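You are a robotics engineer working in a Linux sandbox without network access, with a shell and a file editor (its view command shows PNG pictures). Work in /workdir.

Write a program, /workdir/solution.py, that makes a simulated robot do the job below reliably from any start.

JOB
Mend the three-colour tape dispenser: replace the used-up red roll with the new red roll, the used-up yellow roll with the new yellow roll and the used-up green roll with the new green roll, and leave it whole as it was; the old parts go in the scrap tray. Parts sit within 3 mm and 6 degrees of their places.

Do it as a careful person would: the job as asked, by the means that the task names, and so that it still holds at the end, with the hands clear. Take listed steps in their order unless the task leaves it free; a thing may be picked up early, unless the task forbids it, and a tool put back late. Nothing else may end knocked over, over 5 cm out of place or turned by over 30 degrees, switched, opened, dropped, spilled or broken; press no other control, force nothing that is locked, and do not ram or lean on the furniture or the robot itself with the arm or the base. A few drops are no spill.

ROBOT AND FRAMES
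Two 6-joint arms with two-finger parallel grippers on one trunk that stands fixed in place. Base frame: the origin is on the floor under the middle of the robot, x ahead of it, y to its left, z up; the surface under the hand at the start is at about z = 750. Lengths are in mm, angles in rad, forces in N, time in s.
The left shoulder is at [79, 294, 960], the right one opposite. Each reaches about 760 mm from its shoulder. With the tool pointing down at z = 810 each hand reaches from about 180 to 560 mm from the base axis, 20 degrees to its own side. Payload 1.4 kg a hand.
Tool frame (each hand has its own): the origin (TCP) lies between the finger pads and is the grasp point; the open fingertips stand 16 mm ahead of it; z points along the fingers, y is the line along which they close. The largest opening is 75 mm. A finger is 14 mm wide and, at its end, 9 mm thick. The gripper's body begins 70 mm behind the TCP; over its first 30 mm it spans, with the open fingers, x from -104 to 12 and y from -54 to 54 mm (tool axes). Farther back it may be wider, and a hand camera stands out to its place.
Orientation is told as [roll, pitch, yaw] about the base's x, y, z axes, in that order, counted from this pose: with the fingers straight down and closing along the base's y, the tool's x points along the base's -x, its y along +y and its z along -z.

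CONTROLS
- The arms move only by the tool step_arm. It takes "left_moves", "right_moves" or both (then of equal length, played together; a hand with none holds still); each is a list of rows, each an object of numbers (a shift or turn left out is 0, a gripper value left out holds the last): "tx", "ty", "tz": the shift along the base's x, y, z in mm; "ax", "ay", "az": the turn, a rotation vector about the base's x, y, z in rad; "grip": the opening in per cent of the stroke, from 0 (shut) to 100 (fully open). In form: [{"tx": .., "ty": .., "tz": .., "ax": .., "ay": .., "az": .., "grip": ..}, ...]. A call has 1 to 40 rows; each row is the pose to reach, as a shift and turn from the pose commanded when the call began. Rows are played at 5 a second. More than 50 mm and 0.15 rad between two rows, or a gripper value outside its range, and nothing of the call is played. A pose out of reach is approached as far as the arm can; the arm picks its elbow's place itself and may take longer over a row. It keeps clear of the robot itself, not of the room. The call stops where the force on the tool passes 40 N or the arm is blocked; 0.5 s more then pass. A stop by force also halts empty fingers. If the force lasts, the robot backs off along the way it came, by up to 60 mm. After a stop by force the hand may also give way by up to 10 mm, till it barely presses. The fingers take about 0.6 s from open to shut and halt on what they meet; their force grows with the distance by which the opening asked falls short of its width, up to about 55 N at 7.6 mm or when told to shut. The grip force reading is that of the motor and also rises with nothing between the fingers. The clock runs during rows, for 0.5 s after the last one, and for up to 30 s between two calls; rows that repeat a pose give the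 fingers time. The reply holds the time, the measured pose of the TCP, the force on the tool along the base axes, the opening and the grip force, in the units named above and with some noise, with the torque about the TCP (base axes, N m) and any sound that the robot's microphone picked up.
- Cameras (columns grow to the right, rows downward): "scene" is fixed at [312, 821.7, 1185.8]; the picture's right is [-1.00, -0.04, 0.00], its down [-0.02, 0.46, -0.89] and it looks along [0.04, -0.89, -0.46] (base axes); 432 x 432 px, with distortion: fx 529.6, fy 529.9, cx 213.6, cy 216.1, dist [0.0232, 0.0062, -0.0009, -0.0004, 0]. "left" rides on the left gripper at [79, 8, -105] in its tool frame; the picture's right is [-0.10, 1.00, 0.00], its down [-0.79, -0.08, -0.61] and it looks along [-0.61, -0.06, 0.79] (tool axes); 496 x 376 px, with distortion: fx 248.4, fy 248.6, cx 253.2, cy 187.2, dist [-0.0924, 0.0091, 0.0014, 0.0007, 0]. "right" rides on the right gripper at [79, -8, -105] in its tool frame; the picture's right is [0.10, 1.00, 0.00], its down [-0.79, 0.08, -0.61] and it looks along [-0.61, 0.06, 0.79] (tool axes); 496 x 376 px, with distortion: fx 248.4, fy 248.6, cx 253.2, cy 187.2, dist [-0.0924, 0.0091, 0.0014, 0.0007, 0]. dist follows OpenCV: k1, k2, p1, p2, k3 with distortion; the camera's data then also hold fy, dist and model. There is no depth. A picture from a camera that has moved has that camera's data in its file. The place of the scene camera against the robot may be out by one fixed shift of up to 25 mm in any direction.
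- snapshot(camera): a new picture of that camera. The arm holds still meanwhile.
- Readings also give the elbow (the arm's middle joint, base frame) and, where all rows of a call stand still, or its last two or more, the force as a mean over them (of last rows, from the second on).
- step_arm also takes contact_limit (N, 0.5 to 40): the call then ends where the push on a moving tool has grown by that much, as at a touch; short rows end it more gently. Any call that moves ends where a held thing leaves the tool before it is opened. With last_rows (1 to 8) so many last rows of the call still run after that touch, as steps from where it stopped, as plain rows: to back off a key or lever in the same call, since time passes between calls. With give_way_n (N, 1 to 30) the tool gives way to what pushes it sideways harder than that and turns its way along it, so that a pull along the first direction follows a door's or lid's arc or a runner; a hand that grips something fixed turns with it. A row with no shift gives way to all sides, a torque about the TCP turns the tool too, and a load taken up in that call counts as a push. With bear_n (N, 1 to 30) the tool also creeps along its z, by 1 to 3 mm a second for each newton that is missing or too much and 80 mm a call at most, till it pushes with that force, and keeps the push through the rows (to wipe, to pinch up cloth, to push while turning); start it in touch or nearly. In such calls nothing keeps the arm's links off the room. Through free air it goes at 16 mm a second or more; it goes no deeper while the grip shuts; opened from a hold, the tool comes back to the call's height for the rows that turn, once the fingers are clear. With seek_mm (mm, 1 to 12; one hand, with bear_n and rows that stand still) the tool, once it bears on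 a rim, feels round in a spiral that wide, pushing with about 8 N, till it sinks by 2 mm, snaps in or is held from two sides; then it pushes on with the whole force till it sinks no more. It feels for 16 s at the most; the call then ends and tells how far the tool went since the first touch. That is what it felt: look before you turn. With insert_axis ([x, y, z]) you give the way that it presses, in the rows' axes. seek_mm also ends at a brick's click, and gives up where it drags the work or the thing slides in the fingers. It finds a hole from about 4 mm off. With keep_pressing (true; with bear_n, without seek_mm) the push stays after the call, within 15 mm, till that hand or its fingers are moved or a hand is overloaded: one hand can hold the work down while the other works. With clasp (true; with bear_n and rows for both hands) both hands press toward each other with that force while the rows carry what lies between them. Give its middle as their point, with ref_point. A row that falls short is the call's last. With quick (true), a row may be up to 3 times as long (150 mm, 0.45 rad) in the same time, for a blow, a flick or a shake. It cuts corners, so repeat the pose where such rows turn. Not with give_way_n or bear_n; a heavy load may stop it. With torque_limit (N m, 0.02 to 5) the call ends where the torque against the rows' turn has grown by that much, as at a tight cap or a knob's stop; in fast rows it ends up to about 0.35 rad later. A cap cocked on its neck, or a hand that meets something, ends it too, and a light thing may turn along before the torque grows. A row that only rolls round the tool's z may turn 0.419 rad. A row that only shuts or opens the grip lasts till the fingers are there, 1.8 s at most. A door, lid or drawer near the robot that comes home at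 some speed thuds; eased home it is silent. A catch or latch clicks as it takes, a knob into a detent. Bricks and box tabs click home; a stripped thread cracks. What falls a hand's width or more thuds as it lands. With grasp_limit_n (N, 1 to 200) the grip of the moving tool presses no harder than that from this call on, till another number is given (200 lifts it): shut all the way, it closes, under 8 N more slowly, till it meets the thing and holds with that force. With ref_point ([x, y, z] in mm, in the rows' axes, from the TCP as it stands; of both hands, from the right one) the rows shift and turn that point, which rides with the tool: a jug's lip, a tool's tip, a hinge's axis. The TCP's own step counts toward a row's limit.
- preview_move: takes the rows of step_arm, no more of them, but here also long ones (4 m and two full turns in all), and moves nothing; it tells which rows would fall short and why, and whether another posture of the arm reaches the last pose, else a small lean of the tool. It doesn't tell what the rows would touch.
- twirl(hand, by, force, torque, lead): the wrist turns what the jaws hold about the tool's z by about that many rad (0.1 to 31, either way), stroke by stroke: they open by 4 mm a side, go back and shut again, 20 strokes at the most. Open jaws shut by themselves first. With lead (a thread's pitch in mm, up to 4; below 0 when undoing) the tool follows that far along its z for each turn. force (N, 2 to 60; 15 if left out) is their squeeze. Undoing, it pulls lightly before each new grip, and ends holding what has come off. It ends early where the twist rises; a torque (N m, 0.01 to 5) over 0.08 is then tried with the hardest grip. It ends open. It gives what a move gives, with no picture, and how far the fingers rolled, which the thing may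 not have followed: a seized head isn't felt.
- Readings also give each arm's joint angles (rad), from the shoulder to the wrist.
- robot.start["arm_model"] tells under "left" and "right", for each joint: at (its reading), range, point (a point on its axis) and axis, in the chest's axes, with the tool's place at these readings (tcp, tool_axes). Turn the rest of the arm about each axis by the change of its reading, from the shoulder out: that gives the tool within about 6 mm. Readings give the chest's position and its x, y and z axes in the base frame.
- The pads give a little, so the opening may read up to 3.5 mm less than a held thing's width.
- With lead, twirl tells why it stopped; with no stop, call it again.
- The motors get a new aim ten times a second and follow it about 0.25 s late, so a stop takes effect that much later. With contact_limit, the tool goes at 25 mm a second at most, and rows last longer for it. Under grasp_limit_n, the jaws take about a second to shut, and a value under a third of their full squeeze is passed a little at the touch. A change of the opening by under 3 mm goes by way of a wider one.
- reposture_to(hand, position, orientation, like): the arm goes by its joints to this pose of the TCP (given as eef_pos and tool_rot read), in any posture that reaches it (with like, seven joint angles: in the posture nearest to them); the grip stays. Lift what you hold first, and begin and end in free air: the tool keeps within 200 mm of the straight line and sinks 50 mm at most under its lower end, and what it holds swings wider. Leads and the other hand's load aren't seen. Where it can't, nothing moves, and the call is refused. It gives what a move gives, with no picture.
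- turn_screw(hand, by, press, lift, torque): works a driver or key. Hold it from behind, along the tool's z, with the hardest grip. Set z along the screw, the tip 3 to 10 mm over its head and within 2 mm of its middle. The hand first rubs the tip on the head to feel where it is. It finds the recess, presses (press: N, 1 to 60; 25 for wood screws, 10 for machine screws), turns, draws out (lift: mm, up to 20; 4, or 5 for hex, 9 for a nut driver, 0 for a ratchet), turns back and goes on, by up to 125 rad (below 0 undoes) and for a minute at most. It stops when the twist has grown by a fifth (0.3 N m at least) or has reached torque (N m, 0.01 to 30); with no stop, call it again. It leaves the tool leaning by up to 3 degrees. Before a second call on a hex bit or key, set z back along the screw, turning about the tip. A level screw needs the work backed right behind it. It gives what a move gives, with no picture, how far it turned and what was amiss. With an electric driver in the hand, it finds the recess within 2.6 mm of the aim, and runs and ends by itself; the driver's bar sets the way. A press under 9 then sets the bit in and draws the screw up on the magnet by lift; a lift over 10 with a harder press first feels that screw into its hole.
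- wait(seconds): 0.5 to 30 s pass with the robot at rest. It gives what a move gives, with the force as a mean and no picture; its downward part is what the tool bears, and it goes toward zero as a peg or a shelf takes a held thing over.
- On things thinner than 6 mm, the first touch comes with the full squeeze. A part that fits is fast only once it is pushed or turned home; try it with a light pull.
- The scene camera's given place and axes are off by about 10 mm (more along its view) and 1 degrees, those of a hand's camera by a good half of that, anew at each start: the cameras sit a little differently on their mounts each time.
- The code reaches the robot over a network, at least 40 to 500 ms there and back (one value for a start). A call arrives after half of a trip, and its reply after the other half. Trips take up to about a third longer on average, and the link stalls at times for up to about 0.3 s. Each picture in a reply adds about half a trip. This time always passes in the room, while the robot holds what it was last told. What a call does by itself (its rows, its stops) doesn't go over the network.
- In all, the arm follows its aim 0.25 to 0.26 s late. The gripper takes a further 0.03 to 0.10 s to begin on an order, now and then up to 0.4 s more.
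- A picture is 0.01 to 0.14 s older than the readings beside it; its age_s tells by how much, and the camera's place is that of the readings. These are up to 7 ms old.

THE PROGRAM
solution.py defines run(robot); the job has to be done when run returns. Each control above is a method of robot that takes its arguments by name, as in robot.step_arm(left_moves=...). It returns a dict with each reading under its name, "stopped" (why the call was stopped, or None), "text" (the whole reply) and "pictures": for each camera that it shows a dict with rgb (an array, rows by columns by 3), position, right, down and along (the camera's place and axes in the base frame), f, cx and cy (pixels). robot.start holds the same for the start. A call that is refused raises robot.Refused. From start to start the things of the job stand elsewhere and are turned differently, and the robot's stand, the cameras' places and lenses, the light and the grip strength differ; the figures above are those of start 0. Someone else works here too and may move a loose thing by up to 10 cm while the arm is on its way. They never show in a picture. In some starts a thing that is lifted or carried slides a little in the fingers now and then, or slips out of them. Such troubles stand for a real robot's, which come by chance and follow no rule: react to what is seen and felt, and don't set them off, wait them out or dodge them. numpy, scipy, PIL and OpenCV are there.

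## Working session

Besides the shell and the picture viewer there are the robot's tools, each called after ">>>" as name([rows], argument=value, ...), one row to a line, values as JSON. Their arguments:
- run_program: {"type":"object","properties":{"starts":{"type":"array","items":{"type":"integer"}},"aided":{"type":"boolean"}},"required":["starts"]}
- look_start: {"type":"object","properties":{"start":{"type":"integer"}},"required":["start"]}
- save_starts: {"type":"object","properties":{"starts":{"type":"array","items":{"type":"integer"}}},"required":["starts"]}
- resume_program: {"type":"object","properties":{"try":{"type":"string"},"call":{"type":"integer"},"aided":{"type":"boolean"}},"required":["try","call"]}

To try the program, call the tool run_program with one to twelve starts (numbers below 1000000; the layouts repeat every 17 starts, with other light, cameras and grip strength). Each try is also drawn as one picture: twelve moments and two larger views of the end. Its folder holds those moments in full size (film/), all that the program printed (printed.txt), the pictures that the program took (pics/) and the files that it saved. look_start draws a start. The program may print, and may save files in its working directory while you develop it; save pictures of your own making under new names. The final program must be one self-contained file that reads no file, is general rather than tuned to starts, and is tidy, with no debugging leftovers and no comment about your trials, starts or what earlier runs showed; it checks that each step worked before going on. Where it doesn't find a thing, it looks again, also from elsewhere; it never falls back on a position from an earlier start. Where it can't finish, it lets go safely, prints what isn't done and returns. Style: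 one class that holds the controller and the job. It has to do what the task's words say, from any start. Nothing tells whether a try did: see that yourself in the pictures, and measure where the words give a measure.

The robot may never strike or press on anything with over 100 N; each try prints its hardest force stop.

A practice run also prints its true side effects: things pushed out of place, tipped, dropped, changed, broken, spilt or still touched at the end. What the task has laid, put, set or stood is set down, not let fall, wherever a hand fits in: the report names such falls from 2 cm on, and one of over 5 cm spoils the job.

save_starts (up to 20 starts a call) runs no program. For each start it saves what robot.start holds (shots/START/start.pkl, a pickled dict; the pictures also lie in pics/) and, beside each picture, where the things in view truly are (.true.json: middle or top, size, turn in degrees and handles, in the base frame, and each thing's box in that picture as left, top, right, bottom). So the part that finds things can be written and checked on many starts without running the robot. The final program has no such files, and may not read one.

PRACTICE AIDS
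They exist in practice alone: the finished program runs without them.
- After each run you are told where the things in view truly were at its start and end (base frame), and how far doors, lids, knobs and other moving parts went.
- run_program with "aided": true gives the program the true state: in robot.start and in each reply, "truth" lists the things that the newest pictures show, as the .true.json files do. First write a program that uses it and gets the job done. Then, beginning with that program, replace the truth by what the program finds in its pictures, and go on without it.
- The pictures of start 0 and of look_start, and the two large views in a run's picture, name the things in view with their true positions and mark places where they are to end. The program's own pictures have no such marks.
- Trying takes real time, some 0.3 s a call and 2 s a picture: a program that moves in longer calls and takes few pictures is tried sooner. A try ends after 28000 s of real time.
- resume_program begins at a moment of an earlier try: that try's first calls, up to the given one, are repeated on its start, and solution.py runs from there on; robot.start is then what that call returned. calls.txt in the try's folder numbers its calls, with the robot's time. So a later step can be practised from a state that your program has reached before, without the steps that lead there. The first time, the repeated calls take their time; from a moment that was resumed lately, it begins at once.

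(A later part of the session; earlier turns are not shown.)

```bash
cd /workdir && wc -l src/*.py && cat S S2 G H V C | head -120
```

```text
  212 src/a_geometry.py
  144 src/b_vision.py
  227 src/c_models.py
  192 src/d_find.py
  249 src/e_robot.py
  326 src/f_see.py
  210 src/g_plan.py
  367 src/h_job.py
 1927 total
#!/usr/bin/env python3
# anomalies of a run: S run[:start]
import sys,glob,re,numpy as np
r,s=(sys.argv[1]+':*').split(':')[:2]
for d in sorted(glob.glob(f'/workdir/runs/{int(r):03d}_start{s}'),key=lambda d:int(d.split('start')[-1])):
    L=open(d+'/log.txt').read().split('\n');step='';out=[];ins=[];col=[]
    for l in L:
        if '==' in l: step=l.split('==')[1].strip()[:26]
        vec=lambda key:np.array(re.search(key+r' \[([^\]]*)\]',l).group(1).split(),float)
        m=re.search(r' (\d\.\d\d)/(\d+)',l);odd=False
        if 'DROP' in l or ' state ' in l or 'RECOVER' in l or 'ABORT' in l or 'Traceback' in l or 'Error' in l or 'REJECTED' in l or ' spot ' in l or '== search' in l: odd=True
        elif '!!' in l: odd=not re.search(r"None \['heard: (pop|snap)'\]",l)
        elif 'shut right for 30' in l: col.append('+' if 'True' in l else '-')
        elif 'shut' in l: odd='False' in l
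        elif 'settle' in l: odd='False' in l or norm>11 if (norm:=np.linalg.norm(vec('err'))) else False
        elif 'approach' in l: odd=np.linalg.norm(vec('err'))>4.5
        elif 'measure' in l and m:
            odd=0<float(m.group(1))<.62 and int(m.group(2))>20 or np.linalg.norm(vec('off'))>15
            if 'inspect' in step: ins.append(f"{m.group(1)} {np.linalg.norm(vec('off')):.1f}mm {l.split()[-1]}")
        elif ' held ' in l and m:
            a=np.array(re.findall(r'(?<!ax)\[([^\]t]*)\]',l)[0].split(),float);odd=float(m.group(1))<.56 or np.linalg.norm(a-vec('was'))>5.5
        if odd: out.append(f'   {step:26}|'+re.sub(r'\s+',' ',l)[:150])
    print(d.split('/')[-1],L[-3:-1],'collar',''.join(col).replace('++','+'),'inspect',ins);print('\n'.join(out[:int(sys.argv[2]) if len(sys.argv)>2 else 30]))
#!/bin/bash
# short story of a run: drops, recoveries, finds
r=${1%%:*}; s=${1#*:}; [ "$s" = "$1" ] && s='*'
for d in runs/$(printf %03d $((10#$r)))_start$s; do echo "#### $d"; grep -E "DROP|RECOVER|FOUND|Error|left the|ABORT|DONE|UNFIN|== set_aside|keeper right|state .*[0-9e]->" $d/log.txt | grep -v "forced drop" | grep -vE "state .* (None->None|0->0|15.0->15.0)" | sed -E 's/ +/ /g; s/ t[0-9]+\]/]/; s/step_arm stopped in//; s/; the commanded.*//' | cut -c1-135 | awk '{k=$0; sub(/^\[[0-9]+\] /,"",k); if(k!=p) print; p=k}' | head -${2:-45}; done
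#!/bin/bash
# G run:start first last [width] : log lines between two calls
r=${1%%:*}; s=${1#*:}
grep -v "learn\| 0 calls\|  truth\|  holds" runs/$(printf %03d $((10#$r)))_start$s/log.txt | awk -F'[][ ]' -v a=$2 -v b=$3 '$2>=a && $2<=b' | sed -E 's/ +/ /g; s/ t[0-9]+\]/]/' | cut -c1-${4:-170}
#!/usr/bin/env python3
# H run:start name : when a thing's true place changed
import sys,pickle,numpy as np
r,s=sys.argv[1].split(':');calls=pickle.load(open(f'/workdir/runs/{int(r):03d}_start{s}/calls.pkl','rb'));last=None;seen=0
for n,(k,kw,res) in enumerate(calls,1):
    for t in res.get('truth',[]):
        if t['name']==sys.argv[2] and 'centre' in t:
            p=np.array(t['centre'])
            if last is None or np.linalg.norm(p-last)>float(sys.argv[3] if len(sys.argv)>3 else 2): print(f'{seen}..{n}',p.astype(int).tolist(),t.get('yaw'),t.get('tilt'),end=' | ');last=p
            seen=n
print()
#!/usr/bin/env python3
# V run start:call ... -> v/m.jpg : crops round the fits of saved looks
import sys,glob,numpy as np,cv2,pickle
from mont import mont
from dev import make_view,project
r=int(sys.argv[1]);ims=[];labs=[];full=False;cols=4
for a in sys.argv[2:]:
    if a=='full': full=True;continue
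    if ':' in a: s,a=a.split(':')
    f=glob.glob(f'/workdir/runs/{r:03d}_start{s}/dbg/{int(a):03d}_*.jpg')
    if not f: print('missing',s,a);continue
    im=cv2.imread(f[0])[...,::-1]
    if full: im=cv2.resize(im,None,fx=.62,fy=.62,interpolation=cv2.INTER_AREA)
    else:
        d=pickle.load(open(f[0][:-3]+'pkl','rb'));v=make_view(d['picture'])
        c=project(v,d['fits'][-1][0][:3,3])*2 if d['fits'] else np.array([496,300.])
        c=np.clip(c,[190,170],[802,582]).astype(int);im=im[c[1]-170:c[1]+170,c[0]-190:c[0]+190]
    ims.append(np.ascontiguousarray(im));labs.append(f'{s}:{a}')
mont(ims,'/workdir/v/m.jpg',3 if full else 5,1.0,labels=labs)
#!/usr/bin/env python3
# calls of a run: C run first last
import sys,glob,pickle,numpy as np
np.set_printoptions(precision=1,suppress=True,linewidth=200)
c=pickle.load(open(glob.glob(f'/workdir/runs/{int(sys.argv[1].split(":")[0]):03d}_start{(sys.argv[1]+":*").split(":")[1]}/calls.pkl')[0],'rb'))
names=sys.argv[4:]
for i in range(int(sys.argv[2])-1,min(len(c),int(sys.argv[3]))):
    k,kw,r=c[i]
    if 't' not in r:
        print(i+1,k,[(t['name'],t['centre'],t.get('tilt')) for t in r.get('truth',[]) if any(n in t['name'] for n in names) and 'centre' in t]);continue
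    mv=[(h,len(kw[h+'_moves']),np.array([kw[h+'_moves'][-1][a] for a in('tx','ty','tz')]),kw[h+'_moves'][0].get('grip')) for h in('left','right') if h+'_moves' in kw]
    print(i+1,f"t{r['t']:.0f}",*[f'{h[0]}{n} {d} g{g if g is None else round(g)}' for h,n,d,g in mv],'|',*[f"{h[0].upper()} {np.array(r[h+'_eef_pos'])} F{np.array(r[h+'_force']).round().astype(int)} w{r[h+'_gripper_width']}" for h in('left','right')],r['stopped'] or '')
```

```bash
cd /workdir && cat src/a_geometry.py src/b_vision.py
```

```text
"""Change the three rolls of a three-colour tape dispenser with two arms."""
from collections import Counter
from contextlib import suppress
from functools import lru_cache
from itertools import chain, islice, product
from types import SimpleNamespace as Record

import cv2
import numpy as np
from scipy.spatial import ConvexHull
from scipy.spatial.transform import Rotation

# Lengths are in mm. Poses are 4 x 4 matrices. Rolls, cores and spindles have their axis along
# their own x, which points from the spindle's nose to its collar. The dispenser's frame has its
# origin in the middle spindle, x along the spindles, y toward the cutters and z up.
COLOURS = ("red", "yellow", "green")
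BAY = {"red": 54.0, "yellow": 0.0, "green": -54.0}
TABLE = 750.0
AXLE_HEIGHT = 45.0
ROLL, CORE, BORE, HALF = 27.0, 17.0, 13.0, 9.5
DRUM, COLLAR, NOSE, SPINDLE, PIN = 12.5, 15.0, 15.5, 18.5, 24.5
TRAY = Record(half=np.array([85.0, 65.0]), floor=4.0, rim=25.0)
STROKE = 75.0
GLOSS = 0.35  # A shiny mantle mirrors its surroundings at the edges and looks this much thinner.
X, Y, Z = np.eye(3)
SIDE = {"left": 1, "right": -1}


# ---------------------------------------------------------------------------------- geometry

def unit(v):
    v = np.asarray(v, float)
    return v / np.maximum(np.linalg.norm(v, axis=-1, keepdims=True), 1e-9)


def norm(v):
    return float(np.linalg.norm(v))


def turn(vector):
    return cv2.Rodrigues(np.asarray(vector, float))[0]


def turn_of(matrix):
    return Rotation.from_matrix(matrix[:3, :3]).as_rotvec()


def pose(rotation=np.eye(3), at=(0, 0, 0)):
    T = np.eye(4)
    T[:3, :3], T[:3, 3] = rotation, at
    return T


def shift(vector):
    return pose(at=vector)


def spin(axis, degrees):
    return pose(turn(unit(axis) * np.radians(degrees)))


def inverse(T):
    return pose(T[:3, :3].T, -T[:3, :3].T @ T[:3, 3])


def apply(T, points):
    return np.asarray(points, float) @ T[:3, :3].T + T[:3, 3]


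def axis_pose(at, axis, up):
    """The pose at a point with its x along the axis and its z as near to `up` as can be."""
    x = unit(axis)
    z = unit(up - x * (x @ up))
    return pose(np.c_[x, np.cross(z, x), z], at)


def blend(A, B, share):
    rotation = turn(turn_of(B @ inverse(A)) * share) @ A[:3, :3]
    return pose(rotation, A[:3, 3] + (B[:3, 3] - A[:3, 3]) * share)


def difference(A, B):
    """The shift and the turn that lead from B to A."""
    return np.r_[A[:3, 3] - B[:3, 3], turn_of(A @ inverse(B))]


def apart(A, B):
    """The distance and the angle (rad) between two poses."""
    return norm(A[:3, 3] - B[:3, 3]), norm(turn_of(A @ inverse(B)))


def angle(a, b):
    return float(np.degrees(np.arccos(np.clip(unit(a) @ unit(b), -1, 1))))


def cheapest(options):
    """From pairs of a cost and a choice, the choice that costs least; None if there is none."""
    return min(options, key=lambda option: option[0], default=(0, None))[1]


def lattice(*spans):
    axes = [np.arange(-int(reach / step), int(reach / step) + 1) * step for reach, step in spans]
    return np.stack(np.meshgrid(*axes, indexing="ij"), -1).reshape(-1, len(axes))


def solid(corners, grow=0.0):
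    """A convex body as rows of planes (n, d), with n.p + d < 0 inside."""
    planes = np.unique(ConvexHull(np.asarray(corners, float)).equations.round(5), axis=0)
    return planes - [0, 0, 0, grow]


def box(low, high):
    return np.r_[np.c_[np.eye(3), -np.asarray(high, float)], np.c_[-np.eye(3), low]]


def cylinder(radius, start, end, grow=0.0, sides=20):
    t = np.arange(sides) * 2 * np.pi / sides
    mantle = np.c_[np.zeros(sides), np.cos(t), np.sin(t), np.full(sides, -radius)]
    return np.r_[mantle, [[-1, 0, 0, start], [1, 0, 0, -end]]] - [0, 0, 0, grow]


def moved(T, solids):
    back = inverse(T)
    return [planes @ back for planes in solids]


def clearance(points, solids):
    """About the least distance between the points and the solids; below zero inside."""
    return min([(points @ s[:, :3].T + s[:, 3]).max(1).min() for s in solids], default=999.0)


def entry(points, planes):
    """At which share of its way from the origin each point's ray enters a solid; infinite if never."""
    slope = points @ planes[:, :3].T
    slope = np.where(np.abs(slope) < 1e-9, 1e-9, slope)
    shares = -planes[:, 3] / slope
    enters = np.where(slope < 0, shares, 0).max(1)
    return np.where(enters < np.where(slope > 0, shares, np.inf).min(1), enters, np.inf)


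# -------------------------------------------------------------------------------- kinematics

def make_arm(model, chest):
    """An arm that turns, bends three times in an upright plane, leans out of it and rolls."""
    used = [i for i, axis in enumerate(model["axis"]) if norm(axis) > 0.5]
    u, _, vt = np.linalg.svd(np.array(model["tool_axes"]).T)
    points, axes = apply(chest, model["point"])[used], unit(np.array(model["axis"])[used] @ chest[:3, :3].T)
    tool = chest @ pose(u @ vt, model["tcp"])
    wrist = points[5] + axes[5] * ((points[4] - points[5]) @ axes[5])
    flat, sense = unit((wrist - points[0]) * (1, 1, 0)) + 1j * Z, -np.sign(axes[0][2])
    arm = Record(used=used, zero=np.array(model["at"])[used], range=np.array(model["range"])[used],
                 points=points, axes=axes, tool=tool, wrist=apply(inverse(tool), wrist),
                 shoulder=(points[1] - points[0]) @ flat, links=np.abs(np.diff(points[1:4] @ flat)),
                 offset=(wrist - points[3]) @ flat / (sense * axes[4] @ flat),
                 senses=np.array([sense, 1, 1, 1, sense, sense]))
    arm.start = link_angles(arm, tool)
    return arm


def link_angles(arm, T):
    """The joints' angles, but for their zeros, at one or many poses of the tool."""
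    x, z = T[..., :3, 0], T[..., :3, 2]
    wrist = T[..., :3, :3] @ arm.wrist + T[..., :3, 3] - arm.points[0]
    out = unit(wrist * (1, 1, 0))
    across, flat = np.cross(Z, out), out + 1j * Z
    ahead = unit(np.cross(z, across))
    hand, (upper, fore) = (ahead * flat).sum(-1), arm.links
    span = (wrist * flat).sum(-1) - arm.shoulder - arm.offset * hand
    bend = np.arccos(np.clip((upper ** 2 + abs(span) ** 2 - fore ** 2) / (2 * upper * abs(span)), -1, 1))
    first = np.angle(span) + bend
    second = np.angle(span - upper * np.exp(1j * first))
    return np.stack([-np.arctan2(out[..., 1], out[..., 0]), -first, first - second, second - np.angle(hand),
                     np.arcsin(np.clip((z * across).sum(-1), -1, 1)),
                     np.arctan2((np.cross(ahead, x) * z).sum(-1), -(ahead * x).sum(-1))], -1)


def solve(arm, T):
    """The joint angles for one or many poses of the tool."""
    q, middle = arm.zero + arm.senses * (link_angles(arm, T) - arm.start), arm.range.mean(1)
    return (q - middle + np.pi) % (2 * np.pi) - np.pi + middle


def margin(arm, q):
    """How far (rad) joint angles are from their limits and from a straight elbow."""
    return np.minimum(np.minimum(q - arm.range[:, 0], arm.range[:, 1] - q).min(-1), q[..., 2] - 0.4)


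def forward(arm, q):
    """The tool's pose, and a point and the direction of each joint's axis."""
    R, t, points, axes = np.eye(3), np.zeros(3), [], []
    for point, axis, change in zip(arm.points, arm.axes, q - arm.zero):
        points.append(R @ point + t)
        axes.append(R @ axis)
        R = R @ turn(axis * change)
        t = points[-1] - R @ point
    return pose(R, t) @ arm.tool, np.array(points), np.array(axes)


def joint_loads(arm, q):
    """A rough guess of the torque (N m) that the arm's weight puts on each joint."""
    T, points, axes = forward(arm, q)
    masses = [(1, points[1:3].mean(0), 1.2), (2, points[2:4].mean(0), 1.0),
              (3, points[3:5].mean(0), 0.45), (5, apply(T, (-40, 0, -120)), 1.0)]
    return np.array([sum(axes[j] @ np.cross(at - points[j], -Z * 9.81e-3 * mass)
                         for link, at, mass in masses if link >= j) for j in range(6)])


def joint_errors(terms, loads):
    """True less read joint angles: an offset, a sag under load and the play taken up by it."""
    offset, sag, play = np.reshape(terms, (3, 6))
    return offset + sag * loads + play * np.tanh(loads / 0.1)


# ------------------------------------------------------------------- fitting edges in pictures
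# A model maps the eye's place (in the model's frame) to its edges and its solids. Edges are four
# arrays: points, directions, the way to the edge's inner side, and the change of colour that is
# expected on going there (zero for any).

LIGHT, DARK, ANY = np.ones(3) / 3, -np.ones(3) / 3, np.zeros(3)
HUE = {"red": np.array([0.8, -0.6, -0.2]), "yellow": np.array([0.4, 0.3, -0.7]),
       "green": np.array([-0.7, 0.8, -0.1])}


def make_view(picture):
    u, _, vt = np.linalg.svd(np.c_[picture["right"], picture["down"], picture["along"]])
    image = np.asarray(picture["rgb"], np.float32)
    sample = image[:int(0.45 * len(image))].reshape(-1, 3)
    return Record(image=image * (120 / max(np.percentile(sample.mean(1), 70), 40)),
                  camera=pose(u @ vt, picture["position"]), solids=[], slopes={}, tapes={},
                  focal=np.array([picture["f"], picture.get("fy", picture["f"])]),
                  centre=np.array([picture["cx"], picture["cy"]]),
                  dist=np.array(picture.get("dist", np.zeros(5)), float))


def project(view, points):
    depth = np.maximum(points[..., 2], 1.0)
    x, y = points[..., 0] / depth, points[..., 1] / depth
    k1, k2, p1, p2, k3 = view.dist
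    r = np.minimum(x * x + y * y, 3.0)
    bent = [x * k + 2 * p1 * x * y + p2 * (r + 2 * x * x), y * k + p1 * (r + 2 * y * y) + 2 * p2 * x * y]
    return np.stack(bent, -1) * view.focal + view.centre


def on_level(view, pixels, height):
    """Where the rays of the pixels meet a level plane, in the base frame."""
    K = np.array([[view.focal[0], 0, view.centre[0]], [0, view.focal[1], view.centre[1]], [0, 0, 1]])
    flat = cv2.undistortPoints(np.asarray(pixels, float).reshape(-1, 1, 2), K, view.dist)[:, 0]
    rays = np.c_[flat, np.ones(len(flat))] @ view.camera[:3, :3].T
    eye = view.camera[:3, 3]
    return eye + rays * ((height - eye[2]) / np.minimum(rays[:, 2:], -1e-3))


def in_sight(view, points, solids=(), border=4):
    """The pixels of points given in the camera's frame, and which of them can be seen."""
    pixels = project(view, points)
    size = np.array(view.image.shape[1::-1])
    seen = (points[:, 2] > 20) & (pixels > border).all(1) & (pixels < size - 1 - border).all(1)
    for planes in [*solids, *view.solids]:
        seen[seen] = entry(points[seen], planes) >= 1
    return pixels, seen


def visible_edges(view, model, T):
    (points, along, inward, change), solids = model(inverse(T)[:3, 3])
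    pixels, seen = in_sight(view, apply(T, points), moved(T, solids))
    points, along, inward, change, pixels = (a[seen] for a in (points, along, inward, change, pixels))
    normals = unit(project(view, apply(T, points + 0.1 * along)) - pixels)[:, ::-1] * [-1, 1]
    inside = project(view, apply(T, points + 0.1 * inward)) - pixels
    return points, pixels, normals * np.where((inside * normals).sum(1) < 0, -1, 1)[:, None], change


def edge_strength(step, change):
    return np.where(np.abs(change).sum(-1) > 0, (step * change).sum(-1), np.abs(step).mean(-1))


def search_edges(view, pixels, normals, change, reach):
    """The offsets and strengths of the four best edges along each normal."""
    offsets = np.arange(-reach - 1.5, reach + 1.51, 0.5)
    profile = 0
    for aside in (-1, 0, 1):
        at = (pixels + aside * normals[:, ::-1] * [-1, 1])[:, None] + normals[:, None] * offsets[:, None]
        profile += cv2.remap(view.image, at.astype(np.float32), None, cv2.INTER_LINEAR,
                             borderMode=cv2.BORDER_REPLICATE) / 3
    step = (profile[:, 4:] + profile[:, 3:-1] - profile[:, 1:-3] - profile[:, :-4]) / 2
    strength = edge_strength(step, change[:, None])
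    a, b, c = strength[:, :-2], strength[:, 1:-1], strength[:, 2:]
    peaks = np.where((b > a) & (b >= c) & (b > 3), b, 0)
    places = offsets[3:-3] + np.clip(0.25 * (a - c) / np.minimum(a - 2 * b + c, -1e-6), -0.5, 0.5)
    best = np.argsort(-peaks, 1)[:, :4]
    return np.take_along_axis(places, best, 1), np.take_along_axis(peaks, best, 1)


def track(view, model, start, slack, play, reaches=(5, 3, 2), prior=None):
    """Refine a pose (camera frame) that is known to about `slack` mm and `play` rad."""
    T, prior = start, start if prior is None else prior
    stiffness = np.diag(1 / np.repeat([slack, play], 3) ** 2)
    for reach in reaches:
        points, pixels, normals, change = visible_edges(view, model, T)
        if len(points) < 12:
            return Record(T=T, score=0.0, count=0)
        offsets, strength = search_edges(view, pixels, normals, change, reach)
        aims, rows = (pixels * normals).sum(1)[:, None] + offsets, np.arange(len(points))
        for k in range(6):
            sigma = max(0.5, 0.5 * reach * 0.75 ** k)
            placed = apply(T, points)
            pixels = project(view, placed)
            misses = aims - (pixels * normals).sum(1)[:, None]
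            weights = np.minimum(strength / 25, 1) / (1 + (misses / sigma) ** 2) ** 2
            pick = weights.argmax(1)
            miss, weight = misses[rows, pick], weights[rows, pick] / (2 * sigma) ** 2
            G = np.stack([((project(view, placed + e / 20) - pixels) * normals).sum(1) * 20
                          for e in np.eye(3)], 1)
            J = np.c_[G, np.cross(placed - T[:3, 3], G)]
            H = J.T @ (J * weight[:, None]) + stiffness
            step = np.linalg.solve(H, J.T @ (weight * miss) + stiffness @ difference(prior, T))
            T = pose(turn(step[3:]) @ T[:3, :3], T[:3, 3] + step[:3])
    good = (np.abs(miss) < 1) & (strength[rows, pick] > 5)
    return Record(T=T, score=good.mean(), count=good.sum(), spread=np.linalg.inv(H),
                  pixels=pixels, good=good)


def sweep(view, model, T, slack, keep, rough=False):
    """The poses within `slack` mm at which the model's edges lie best on the picture's, with scores."""
    points, _, normals, change = visible_edges(view, model, T)
    if len(points) < 12:
        return []
    size = max(norm(T[:3, 3]), 50) / view.focal[0]
    step = max(1.5 * size, slack / (5 if rough else 12))
    shifts = lattice((0 if rough else slack, max(4 * step, slack / 3)), (slack, step), (slack, step))
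    shifts = apply(axis_pose((0, 0, 0), T[:3, 3], Y), shifts)
    blur = 1.5 if step < 2 * size else 2.5
    if blur not in view.slopes:
        soft = cv2.GaussianBlur(view.image, (0, 0), blur) * blur / 3.2
        view.slopes[blur] = np.dstack([cv2.Sobel(soft, -1, 1, 0), cv2.Sobel(soft, -1, 0, 1)])
    few = np.unique(np.linspace(0, len(points) - 1, 100).astype(int))
    pixels = np.rint(project(view, apply(T, points[few]) + shifts[:, None])).astype(int)
    pixels = np.clip(pixels, 0, np.array(view.image.shape[1::-1]) - 1)
    either = ~change[few].any(1)
    weights = normals[few, :, None] * np.where(either[:, None], LIGHT, change[few])[:, None]
    strength = np.einsum("spk,pk->sp", view.slopes[blur][pixels[..., 1], pixels[..., 0]], weights.reshape(-1, 6))
    scores = np.clip(np.where(either, abs(strength), strength) / 20, -0.3, 1).sum(1) / (len(few) + 20)
    found = []
    for _ in range(keep):
        best = scores.argmax()
        found.append(Record(T=shift(shifts[best]) @ T, score=scores[best]))
        scores[np.abs(pixels - pixels[best]).max((1, 2)) < 3 * blur] = -1
    return found


def fit(view, model, guess, slack, play, keep=3):
    """Find a model within `slack` mm of a guessed pose in the camera's frame."""
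    starts = [guess] + [start.T for start in sweep(view, model, guess, slack, keep)]
    fits = [track(view, model, T, slack, play, prior=guess) for T in starts]
    return max(fits, key=lambda f: f.count * f.score)
```

```bash
cd /workdir && cat src/e_robot.py src/g_plan.py
```

```text
# ------------------------------------------------------------------------------------ the robot

REACH_MARGIN = 0.1
SAFE_HEIGHT = TABLE + 105
DOWN = np.diag([-1.0, 1.0, -1.0])
BACK = np.array([-0.42, 0.0, -0.91])
TERM_DOUBT = np.radians([2, 2, 2, 2, 2, 2, 0, 0.3, 0.4, 2, 2, 2, 0, 0, 0, 0.4, 0.4, 0.4])
STANDS_OUT = PIN - HALF
SPARE = 14
HOVER = 48
TRIES = 7
CORE_GRIPS = [in_hand(tilt, along, 9) for tilt, along in
              ((113, -1), (-67, -1), (119, 0), (-74, 1), (125, 2), (106, -2), (-61, -2), (-55, -4))]
ROLL_GRIPS = [in_hand(tilt, along, 9 if tilt > 0 else 10.5) for tilt, along in
              ((113, -1.5), (-67, 0.5), (119, -0.5), (-74, 3), (125, 1.5), (106, -3.5))]
DRUM_GRIPS = [in_hand(tilt, -6, 10) for tilt in (113, -67, 124, -77, 103, -56, 131, -49)]
TOP_GRIPS = [in_hand(tilt, 0, 12) for tilt in (15, 9, 24, 0, 31, -9, 38, -18)]
COLLAR_GRIPS = [in_hand(tilt, HALF, 16.7 + 0.135 * abs(tilt)) for tilt in (24, 17, 31, 9, 38, 0, -9)]
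SPINDLE_GRIPS = [shift(Z * -5) @ grip for grip in COLLAR_GRIPS]
PUSH_GRIPS = [in_hand(tilt, SPINDLE, 16) for tilt in (17, 24, 9, 0)]
ALL_AXES = [apply(spin(Z, heading) @ spin(Y, tilt), Z)
            for tilt, count in ((0, 1), (28, 10), (58, 12), (87, 20), (122, 12), (157, 10), (180, 1))
            for heading in np.arange(count) * 360 / count]
ROLLED = np.array([spin(X, degrees) for degrees in range(0, 360, 5)])
IN_THE_AIR = np.array([shift((x, y, TABLE + 155)) @ spin(Z, heading) @ spin(Y, -rise)
                       for x in (330, 400) for y in (-130, -50, 30, 110)
                       for heading in range(0, 360, 15) for rise in (20, 40, 60)])


class Trouble(Exception):
    """A step did not go as it should."""


class Mender:
    """Both arms, what they know of the desk, and the job."""

    def __init__(self, robot):
        self.robot, start = robot, robot.start
        chest = pose(np.transpose(start["chest axes"]), start["chest position"])
        self.hands = [Record(name=name, arm=make_arm(start["arm_model"][name], chest), held=None,
                             lead=np.zeros(6), camera=nominal_camera(name), terms=slice(18 * k, 18 * k + 18))
                      for k, name in enumerate(SIDE)]
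        self.left, self.right = self.hands
        self.left.other, self.right.other = self.right, self.left
        # The keeper works at the bay; the helper draws, threads and pushes the spindle.
        self.keeper, self.helper = self.hands
        self.read(start)
        for hand in self.hands:
            hand.mount = inverse(hand.read) @ make_view(start["pictures"][hand.name]).camera
        # The joint errors of both arms and the dispenser's x, y and heading, with their covariance.
        self.belief = np.zeros(39)
        self.doubt = np.diag(np.r_[TERM_DOUBT, TERM_DOUBT, 50, 50, 0.3] ** 2)
        self.dispenser = self.tray = None
        self.cores = {c: make_thing(f"used-up {c} roll", c, CORE, 12, 0) for c in COLOURS}
        self.rolls = {c: make_thing(f"new {c} roll", c, ROLL, 18, None) for c in COLOURS}
        self.spindles = {c: make_thing(f"spindle of the {c} roll", c, DRUM, 22, 0) for c in COLOURS}
        self.things = [*self.cores.values(), *self.rolls.values(), *self.spindles.values()]
        self.bays = dict(self.cores)
        # By the desk's cells: how surely bare it is, where close views show edges, where fingers met something.
        self.bare, self.edges, self.bumps = np.zeros((3, *CELLS.shape[:2]))
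        self.sounds, self.caught = "", 0

    # ---------------------------------------------------------------------------- moving

    def read(self, reply):
        for hand in self.hands:
            rotation = Rotation.from_euler("xyz", reply[hand.name + "_tool_rot"]).as_matrix() @ DOWN
            hand.read = pose(rotation, reply[hand.name + "_eef_pos"])
            hand.q, hand.width = solve(hand.arm, hand.read), reply[hand.name + "_gripper_width"]

    def errors(self, hand, q):
        return joint_errors(self.belief[hand.terms], joint_loads(hand.arm, q))

    def tool(self, hand, q=None):
        """Where the tool truly is at these joint readings, as far as is known."""
        q = hand.q if q is None else q
        return forward(hand.arm, q + self.errors(hand, q))[0]

    def joints_for(self, hand, T):
        """The joint readings at which the tool truly has this pose, and their margin."""
        true = solve(hand.arm, T)
        q = true - self.errors(hand, true - self.errors(hand, true))
        return np.clip(q, *(hand.arm.range + (0.08, -0.08)).T), min(margin(hand.arm, true), margin(hand.arm, q))

    def reaches(self, hand, T, rise=0):
        """Whether the hand can have this pose and rise straight from it, clear of the trunk."""
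        for height in np.linspace(0, rise, 3 if rise else 1):
            q, room = self.joints_for(hand, shift(Z * height) @ T)
            if room < REACH_MARGIN or not self.clear_of_trunk(hand, q):
                return False
        return True

    def clear_of_trunk(self, hand, q):
        return all(clearance(apply(T, hand_points()), TRUNK) > room
                   for T, room in ((forward(hand.arm, q)[0], 13), (self.tool(hand, q), 3)))

    def send(self, hand, path, opening=None, **options):
        """Play poses, given as they are to be read, as rows; the first that falls short is the last."""
        base, count = hand.read, int(np.ceil(len(path) / np.ceil(len(path) / 20)))
        for first in range(0, len(path), count):
            rows = [dict(zip(("tx", "ty", "tz", "ax", "ay", "az"), difference(T, base).tolist()))
                    for T in path[first:first + count]]
            if opening is not None:
                rows[0]["grip"] = float(min(100, 100 * opening / STROKE))
            try:
                reply = self.robot.step_arm(**{hand.name + "_moves": rows}, **options)
            except self.robot.Refused as reason:
                raise Trouble(f"a move of the {hand.name} arm was refused: {reason}") from reason
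            self.read(reply)
            heard = str(reply.get("heard", ""))
            self.sounds += heard
            if hand.held and "pop" in heard:
                hand.held.fast = False
            if reply["stopped"]:
                hand.lead = np.zeros(6)
                raise Trouble(f"the {hand.name} arm stopped: {reply['stopped']}")
            if "out of reach" in reply["text"]:
                return
            base = path[first:first + count][-1]
        hand.lead = hand.lead + difference(base, hand.read)

    def ease(self, hand):
        """Take back what the command has run ahead of a hand that something held up."""
        lead = norm(hand.lead[:3])
        if lead > 11:
            backs = np.linspace(0, hand.lead * (5 / lead - 1), int(max(lead / 20, norm(hand.lead[3:]) / 0.1)) + 2)
            self.send(hand, [pose(turn(back[3:]) @ hand.read[:3, :3], hand.read[:3, 3] + back[:3]) for back in backs[1:]])

    def line(self, hand, T, step=15, opening=None):
        """Move straight to a true pose."""
        goal = forward(hand.arm, self.joints_for(hand, T)[0])[0]
        distance, turning = apart(hand.read, goal)
        count = int(max(distance / step, turning / 0.1)) + 1
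        self.send(hand, [blend(hand.read, goal, (k + 1) / count) for k in range(count)], opening)

    def settle(self, hand, T, within=1.0, tries=4):
        """Work off what the joints' friction leaves of the way; tell whether that succeeded."""
        share, before = 1.0, np.zeros(3)
        for _ in range(tries):
            miss = difference(T, self.tool(hand))[:3]
            if norm(miss) < within:
                break
            share, before = share / 2 if miss @ before < 0 else share, miss
            self.line(hand, blend(self.tool(hand), T, share), 3)
        return apart(self.tool(hand), T)[0] < within + 2

    def approach(self, hand, T, gaps, way=Z):
        """Come toward a pose from one side, mending the course at each gap and never going back."""
        for gap in gaps:
            left = (self.tool(hand)[:3, 3] - T[:3, 3]) @ way
            self.line(hand, shift(way * min(gap, left)) @ T, 4 + max(gap, 0) / 5)

    def lower_into(self, hand, T, gaps, mouth):
        """Lower a held thing gently into an opening; it must get nearer than `mouth` to its place."""
        self.approach(hand, T, gaps)
        if self.tool(hand)[2, 3] - T[2, 3] > mouth:
            self.approach(hand, T, gaps[-1:])
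        self.caught = self.caught + 1 if self.tool(hand)[2, 3] - T[2, 3] > mouth else 0
        if self.caught:
            raise Trouble(f"the {hand.held.name} is caught on an edge")

    def aside(self):
        """How far to aim off the middle of an opening after the thing was caught on its edge."""
        return (0, -1.5, 1.5)[self.caught % 3]

    def withdraw(self, hand, way=Z, distance=50):
        self.ease(hand)
        self.line(hand, shift(way * distance) @ self.tool(hand), 10)

    def lowest(self, hand, T):
        return min(apply(T, hand_points())[:, 2].min(), apply(T, Z * 15)[2] - (30 if hand.held else 0))

    def follow(self, hand, stops, opening=None):
        """Move by the joints from stop to stop; gives the joint readings that the arm has passed."""
        path = [hand.q]
        for stop in stops:
            poses = [forward(hand.arm, q)[0] for q in np.linspace(path[-1], stop, 13)]
            steps = np.array([apart(A, B) for A, B in zip(poses, poses[1:])]) / (32 if hand.held else 42, 0.13)
            path += list(np.linspace(path[-1], stop, int(12 * steps.max()) + 2)[1:])
        self.send(hand, [forward(hand.arm, q)[0] for q in path[1:]], opening)
        return path[:np.argmin([norm(q - hand.q) for q in path]) + 1]

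    def route(self, hand, T):
        """Stops that lead to a pose above everything on the desk, clear of the robot itself and of walls."""
        now, (goal, room), options = self.tool(hand), self.joints_for(hand, T), []
        if room < 0:
            raise Trouble(f"a place is out of the {hand.name} arm's reach")
        for extra in (0, 25, 50, 80, 120):
            stops = []
            for end, q in ((now, hand.q), (T, goal)):
                rise = max(0, SAFE_HEIGHT - self.lowest(hand, end)) + extra
                outward = (end[:3, 3] - hand.arm.points[0]) * (1, 1, 0)
                way = Z + unit(outward) * np.interp(norm(outward), (230, 280, 460, 540), (0.4, 0, 0, -0.5))
                stops.append(self.joints_for(hand, shift(way * rise) @ end)[0] if rise else q)
            way = [(q, self.tool(hand, q)) for q in np.linspace(*stops, 16)]
            walled = [in_side_walls(apply(P, hand_points()), now, T).sum() for _, P in way]
            gaps = [hands_apart(P, STROKE, self.tool(hand.other), hand.other.width) for _, P in way]
            fault = (5 * (max(walled) - max(walled[0], walled[-1])) + max(0, min(gaps[0], gaps[-1], 25) - min(gaps))
                     + 3 * max(0, SAFE_HEIGHT - 12 - min(self.lowest(hand, P) for _, P in way))
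                     + 50 * sum(not self.clear_of_trunk(hand, q) for q, _ in way))
            options.append((fault + extra / 10, [*stops, goal]))
            if not fault:
                break
        return cheapest(options)

    def travel(self, hand, T, opening=None):
        """Go to a pose, straight if it is near and else by a route; come back if the way is barred."""
        def near(limit):
            return norm(self.tool(hand)[:2, 3] - T[:2, 3]) < limit and apart(self.tool(hand), T)[1] < 0.6
        if near(25):
            return self.line(hand, T, 25, opening)
        trail = self.follow(hand, self.route(hand, T), opening)
        if not near(45):
            trail += self.follow(hand, self.route(hand, T), opening)
        if not (near(45) and self.settle(hand, T, 12, 2)):
            self.follow(hand, trail[::-1])
            raise Trouble(f"the {hand.name} hand did not get where it should")
        hand.lead = np.zeros(6)

    def park(self, hand):
        side = SIDE[hand.name]
        T = shift((300, 400 * side, 990)) @ spin(Z, 20 * side) @ pose(DOWN) @ spin(Y, -10)
        if apart(self.tool(hand), T)[0] > 30:
            self.travel(hand, T)

    def open(self, hand, opening):
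        self.ease(hand)
        hand.held = None
        self.send(hand, [hand.read], opening)

    def shut(self, hand, force, width):
        """Grip gently, and tell by the opening whether the fingers hold something of this width."""
        self.send(hand, [hand.read], 0, grasp_limit_n=force)
        return -3.5 < hand.width - width < 0.6

    def take(self, hand, thing, place):
        """Note that the hand holds a thing which was at this place."""
        hand.held, hand.gripped, hand.meetings = thing, hand.width, 0
        hand.holds = self.between_pads(inverse(self.tool(hand)) @ place, True)
        thing.place, thing.done = None, False
        if self.bays[thing.colour] is thing:
            self.bays[thing.colour] = None

    @staticmethod
    def between_pads(T, centred=False):
        """The nearest pose that the pads allow to a round thing, with its y along the tool's."""
        axis = T[:3, 0] * (1, 0, 1)
        return axis_pose(T[:3, 3] * (1, not centred, 1), axis, np.cross(axis, Y))
    # ---------------------------------------------------------------------------- planning

    def bay(self, colour):
        return self.dispenser @ shift(X * BAY[colour])

    def in_bay(self, colour, place):
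        """Whether both pins lie in the slots, the right way round and within 3 mm along them.
        Toward the collar's side the wall itself stops the roll well within that."""
        local = inverse(self.bay(colour)) @ place
        return -3 < local[0, 3] < 5 and norm(local[1:3, 3]) < 3.2 and angle(local[:3, 0], X) < 6

    def place_of(self, thing):
        return self.bay(thing.colour) if self.bays[thing.colour] is thing else thing.place

    def holder(self, thing):
        return next((hand for hand in self.hands if hand.held is thing), None)

    def relief(self, but=None):
        """How high things other than the dispenser may stand on each cell of the desk."""
        heights = np.where(self.bare > 0, 0.0, 35.0)
        cells = np.dstack([CELLS, np.full(heights.shape, TABLE)])
        heights[self.on_dispenser(cells, 11)] = 12
        if self.tray is not None:
            beyond = (np.abs(apply(inverse(self.tray), cells)[..., :2]) - TRAY.half).max(2)
            heights[beyond < 10] = TRAY.rim
            heights[beyond < -10] = 0
        if but and but.place is not None:
            heights[cells_near(but.place[:3, 3], max(but.radius, 20) + 11)] = 0
            heights[(bridged(self.edges) | (self.bumps > 0)) & ~cells_near(but.place[:3, 3], but.radius + 1)] = 35
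        for thing in self.things:
            if thing.place is not None and thing is not but:
                heights[cells_near(thing.place[:3, 3], max(thing.radius, 20) + 6)] = 2 * (thing.place[2, 3] - TABLE) + 4
        return np.maximum(heights, 1.5 * cv2.GaussianBlur(heights, (0, 0), 3))

    @staticmethod
    def crowding(T, width, heights):
        """How much of a hand that closes on this width dips into what may stand on the desk."""
        points = apply(T, np.r_[hand_points(width + SPARE), hand_points(width)])
        below = heights[cell_of(points)]
        return np.maximum(0, TABLE + below + 4 - points[:, 2])[below > 1].sum() / 5

    def plan(self, hand, place, grips, width, heights):
        """The reachable tool pose, with one of these grips on a round thing at this place, that
        keeps the hand clearest of all around it and the arm most at ease; None if there is none."""
        outline, walls = hand_points(width + SPARE), moved(self.dispenser, DISPENSER_SOLIDS)
        floor, options = min(TABLE + TRAY.floor, place[2, 3] - max(HALF, width / 2 * norm(place[:2, 0]))), []
        surroundings = place[:3, 3] + lattice((40, 20), (0, 1), (0, 1))
        for rank, grip in enumerate(grips):
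            poses = place @ ROLLED[::1 if from_side(grip) else 3] @ inverse(grip)
            for T, q, raised in zip(poses, solve(hand.arm, poses), solve(hand.arm, shift(Z * HOVER) @ poses)):
                if T[2, 2] > -0.6 or abs(T[2, 1]) > 0.5 or margin(hand.arm, q) < REACH_MARGIN:
                    continue
                points = apply(T, outline)
                room = clearance(points, walls)
                if room > -1.5 and points[:, 2].min() > floor + 1:
                    eye = apply(T, hand.camera[:3, 3]) + Z * HOVER
                    hidden = (entry(surroundings - eye, moved(shift(-eye), TRUNK)[0]) < 1).mean()
                    strain = (15 * abs(q[5]) + np.interp(min(q[2], raised[2]), (0.4, 0.8, 1.1), (260, 36, 0))
                              + 200 * max(0, 0.3 - margin(hand.arm, q)))
                    cost = (self.crowding(T, width, heights) + strain + 12 * rank + 25 * max(0, 5 - room)
                            + 150 * abs(T[2, 1]) + 4 * max(0, 25 - clearance(points, TRUNK)) + 300 * hidden
                            + 12 * in_side_walls(points, place).sum())
                    options.append(Record(T=T, grip=grip, width=width, room=room, cost=cost))
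        options.sort(key=lambda option: option.cost)
        return next((option for option in options if self.reaches(hand, option.T, 45)), None)

    def plan_pick(self, hand, thing, grips):
        return self.plan(hand, self.place_of(thing), grips, 2 * max(thing.radius, COLLAR), self.relief(thing))

    def plan_thread(self, roll, grips):
        return self.plan(self.helper, roll.place @ shift(X * STANDS_OUT), grips, 2 * COLLAR, self.relief(roll))

    def plan_seat(self, roll, grips):
        return self.plan(self.keeper, self.bay(roll.colour), grips, 2 * ROLL, self.relief())

    @staticmethod
    def good_grips(planner, roll, grips):
        """The grips with which a later step is about as easy as it can be, the best first."""
        plans = [plan for plan in (planner(roll, [grip]) for grip in grips) if plan]
        costs = [plan.cost + 2 * rank for rank, plan in enumerate(plans)]
        return [plans[k].grip for k in np.argsort(costs) if costs[k] < min(costs) + 40]

    def share_work(self, roll):
        """Choose which hand is to work at a roll's bay; it had best reach the scrap tray too."""
        costs = []
        for self.keeper, self.helper in (self.hands, self.hands[::-1]):
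            seat = self.plan_seat(roll, ROLL_GRIPS)
            thread = roll.place is not None and self.plan_thread(roll, COLLAR_GRIPS)
            far = self.tray is None or norm(self.tray[:2, 3] - self.keeper.arm.points[0][:2]) > 610
            costs.append((seat.cost if seat else 999) + (min(thread.cost, 60) if thread else 60)
                         + (0 if self.keeper is self.porter() else 110 if far else 25))
        self.keeper, self.helper = self.hands if costs[0] <= costs[1] else self.hands[::-1]

    def porter(self, core=None):
        """The hand that holds a used-up roll if it reaches the scrap tray, or else the one by the tray."""
        holder = core and self.holder(core)
        if holder and self.tray is not None and self.scrap_spot(holder) is not None:
            return holder
        return self.left if self.tray is None or self.tray[1, 3] > -30 else self.right

    @staticmethod
    def rests(hand, point, headings):
        """The poses in which what a hand holds can be set down on a point."""
        radius, steep = hand.held.radius, abs(hand.holds[2, 0])
        lying = [shift(point + Z * (radius + (radius == DRUM))) @ spin(Z, heading) for heading in headings]
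        standing = [axis_pose(point + Z * (PIN if radius == DRUM else HALF), Z, X)]
        if from_nose(hand.holds):
            standing = [shift(point + Z * (PIN - 1)) @ spin(Z, heading) @ spin(Y, 66) for heading in headings]
        return lying * int(steep < 0.85) + standing * int(steep > 0.5)

    def scrap_spot(self, hand):
        """A free place in the scrap tray for what a hand holds, in the tray's frame; None if there is none."""
        heights, options = self.relief(), []
        others = [core.place[:2, 3] for core in self.cores.values() if core.place is not None]
        for point in lattice((52, 26), (26, 26), (0, 1)) + Z * TRAY.floor:
            room = min([norm(apply(self.tray, point)[:2] - other) for other in others], default=99)
            for place in self.rests(hand, point, range(0, 360, 45)) if room > 36 else ():
                plan = self.plan(hand, self.tray @ place, [hand.holds], 2 * CORE, heights)
                if plan:
                    options.append((plan.cost - min(room, 70) - 0.3 * abs(point[0]), place))
        return cheapest(options)

    def bare_places(self, hands, radius):
        """Points of the desk with free room round them and near these hands, the best first."""
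        room = cv2.distanceTransform(np.uint8(self.relief() < 15), cv2.DIST_L2, 5) * CELL
        room[self.on_dispenser(np.dstack([CELLS, np.full(room.shape, TABLE)]), radius + 15)] = 0
        stretch = np.max([np.linalg.norm(CELLS - hand.arm.points[0][:2], axis=2) for hand in hands], 0)
        merit = np.minimum(room, 65) - 0.25 * np.maximum(stretch - 450, 0) - 0.5 * np.maximum(310 - CELLS[..., 0], 0)
        merit[(room < radius + 8) | (CELLS[..., 0] < 240) | (np.abs(CELLS[..., 1]) > 340)] = -np.inf
        if self.tray is not None:
            merit[cells_near(self.tray[:3, 3], 100)] = -np.inf
        while merit.max() > -np.inf:
            point = np.r_[CELLS[np.unravel_index(merit.argmax(), merit.shape)], TABLE]
            merit[cells_near(point, 30)] = -np.inf
            yield point

    def free_spot(self, hand):
        """A bare place for what a hand holds; if it can be, where the hand that will need it can take it."""
        thing, heights = hand.held, self.relief()
        user = (self.keeper, self.side_grips(thing)[:2]) if from_side(hand.holds) else (self.helper, TOP_GRIPS[:3])
        if from_nose(hand.holds):
            user = self.keeper, self.side_grips(thing)
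        if thing.radius == CORE and thing.spindle is None:
            user = self.porter(), user[1]
        for grips in ([(hand, [hand.holds]), user], [(hand, [hand.holds])]):
            options = []
            for rank, point in enumerate(islice(self.bare_places([h for h, _ in grips], thing.radius), 15)):
                for place in self.rests(hand, point, range(0, 360, 30)):
                    plans = [self.plan(h, place, choice, 2 * thing.radius, heights) for h, choice in grips]
                    if all(plans):
                        options.append((sum(plan.cost for plan in plans) + 10 * rank, place))
                if options and min(cost for cost, _ in options) < 50 + 20 * rank:
                    break
            if options:
                return cheapest(options)
        raise Trouble(f"there is no free place for the {thing.name}")

    @staticmethod
    def side_grips(thing):
        return {DRUM: DRUM_GRIPS, CORE: CORE_GRIPS, ROLL: ROLL_GRIPS}[thing.radius]

    @staticmethod
    def end_grips(thing):
        return SPINDLE_GRIPS if thing.radius == DRUM else TOP_GRIPS

    @staticmethod
    def odd_grips(thing):
        """Grips that are good only for getting a thing out of an awkward place."""
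        sides = [in_hand(tilt, -6 * (thing.radius == DRUM), 10) for tilt in (90, -90, 77, -103, 67, -113, 54, -126)]
        return sides + [shift(Z * 6 * (thing.radius == DRUM)) @ grip @ spin(Y, 180) for grip in TOP_GRIPS]

    def meeting(self, holder, grips, width):
        """Where in the air to hold a thing, and the other hand's pose in that thing's frame for one
        of these grips, with the fingers of both hands between each other. None if they don't fit,
        or if that has been tried twice with this hold."""
        if holder.meetings > 1:
            return None
        taker, own, pairs = holder.other, inverse(holder.holds), {}
        for rank, grip in enumerate(grips):
            for T in ROLLED @ inverse(grip):
                if abs(T[:3, 1] @ own[:3, 1]) < 0.5:
                    room = min(hands_apart(own, holder.width, T, width + spare) for spare in (0, SPARE))
                    kind = (np.cross(T[:3, 1], own[:3, 1])[0] > 0, grip[0, 0] > 0)
                    merit = room > 0.8 and min(room, bodies_apart(own, T) - 3, 6) - rank
                    if room > 0.8 and merit > pairs.get(kind, [-np.inf])[0]:
                        pairs[kind] = merit, T
        now = self.tool(holder) @ holder.holds
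        upward = -1 if from_nose(holder.holds) else 1
        places = np.r_[(IN_THE_AIR[:, None] @ spin(Z, 90 - 90 * upward) @ ROLLED[::3]).reshape(-1, 4, 4), [now]]
        over_tray = self.tray is not None and cells_near(self.tray[:3, 3], 80)
        heights = cv2.blur(np.maximum(self.relief(), TRAY.rim * over_tray), (25, 25))[cell_of(places[:, :3, 3])]
        corners, options = np.concatenate(hand_parts(STROKE)), []
        for room, T in pairs.values():
            poses = [(holder, places @ own), (taker, places @ T), (taker, places @ T @ shift(BACK * 80))]
            ease = np.min([margin(hand.arm, solve(hand.arm, P)) for hand, P in poses], 0)
            low = np.min([(P[:, 2, :3] @ corners.T).min(1) + P[:, 2, 3] for _, P in poses], 0)
            spread = sum(SIDE[hand.name] * (P[:, 1, :3] @ hand.arm.wrist + P[:, 1, 3]) for hand, P in poses[:2])
            merit = (100 * np.minimum(ease, 0.5) + np.interp(spread, (60, 170, 200), (-30, 25, 30)) + 8 * room - 0.5 * heights
                     - 10 * (poses[0][1][:, 2, 2] + poses[1][1][:, 2, 2]) + 3 * (places[:, :3, :3] * now[:3, :3]).sum((1, 2)))
            merit[-1] += 20
            merit -= 50 * holder.meetings * (np.abs(places - now)[:, :3, 3].max(1) < 40)
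            merit[(ease < REACH_MARGIN) | (low < SAFE_HEIGHT) | (spread < 60) | (upward * places[:, 2, 0] < 0.2)] = -np.inf
            options += [(merit[k], places[k], T) for k in np.argsort(-merit)[:20] if merit[k] > -np.inf]
        plans = []
        for merit, place, T in options:
            if self.reaches(holder, place @ own) and all(
                    self.reaches(taker, place @ T @ shift(BACK * gap)) for gap in (0, 80)):
                read = [forward(hand.arm, self.joints_for(hand, place @ P)[0])[0] for hand, P in ((holder, own), (taker, T))]
                plans.append(Record(place=place, T=T, merit=merit + 6 * min(0, bodies_apart(*read) - 2)))
        return max(plans, key=lambda plan: plan.merit, default=None)
```

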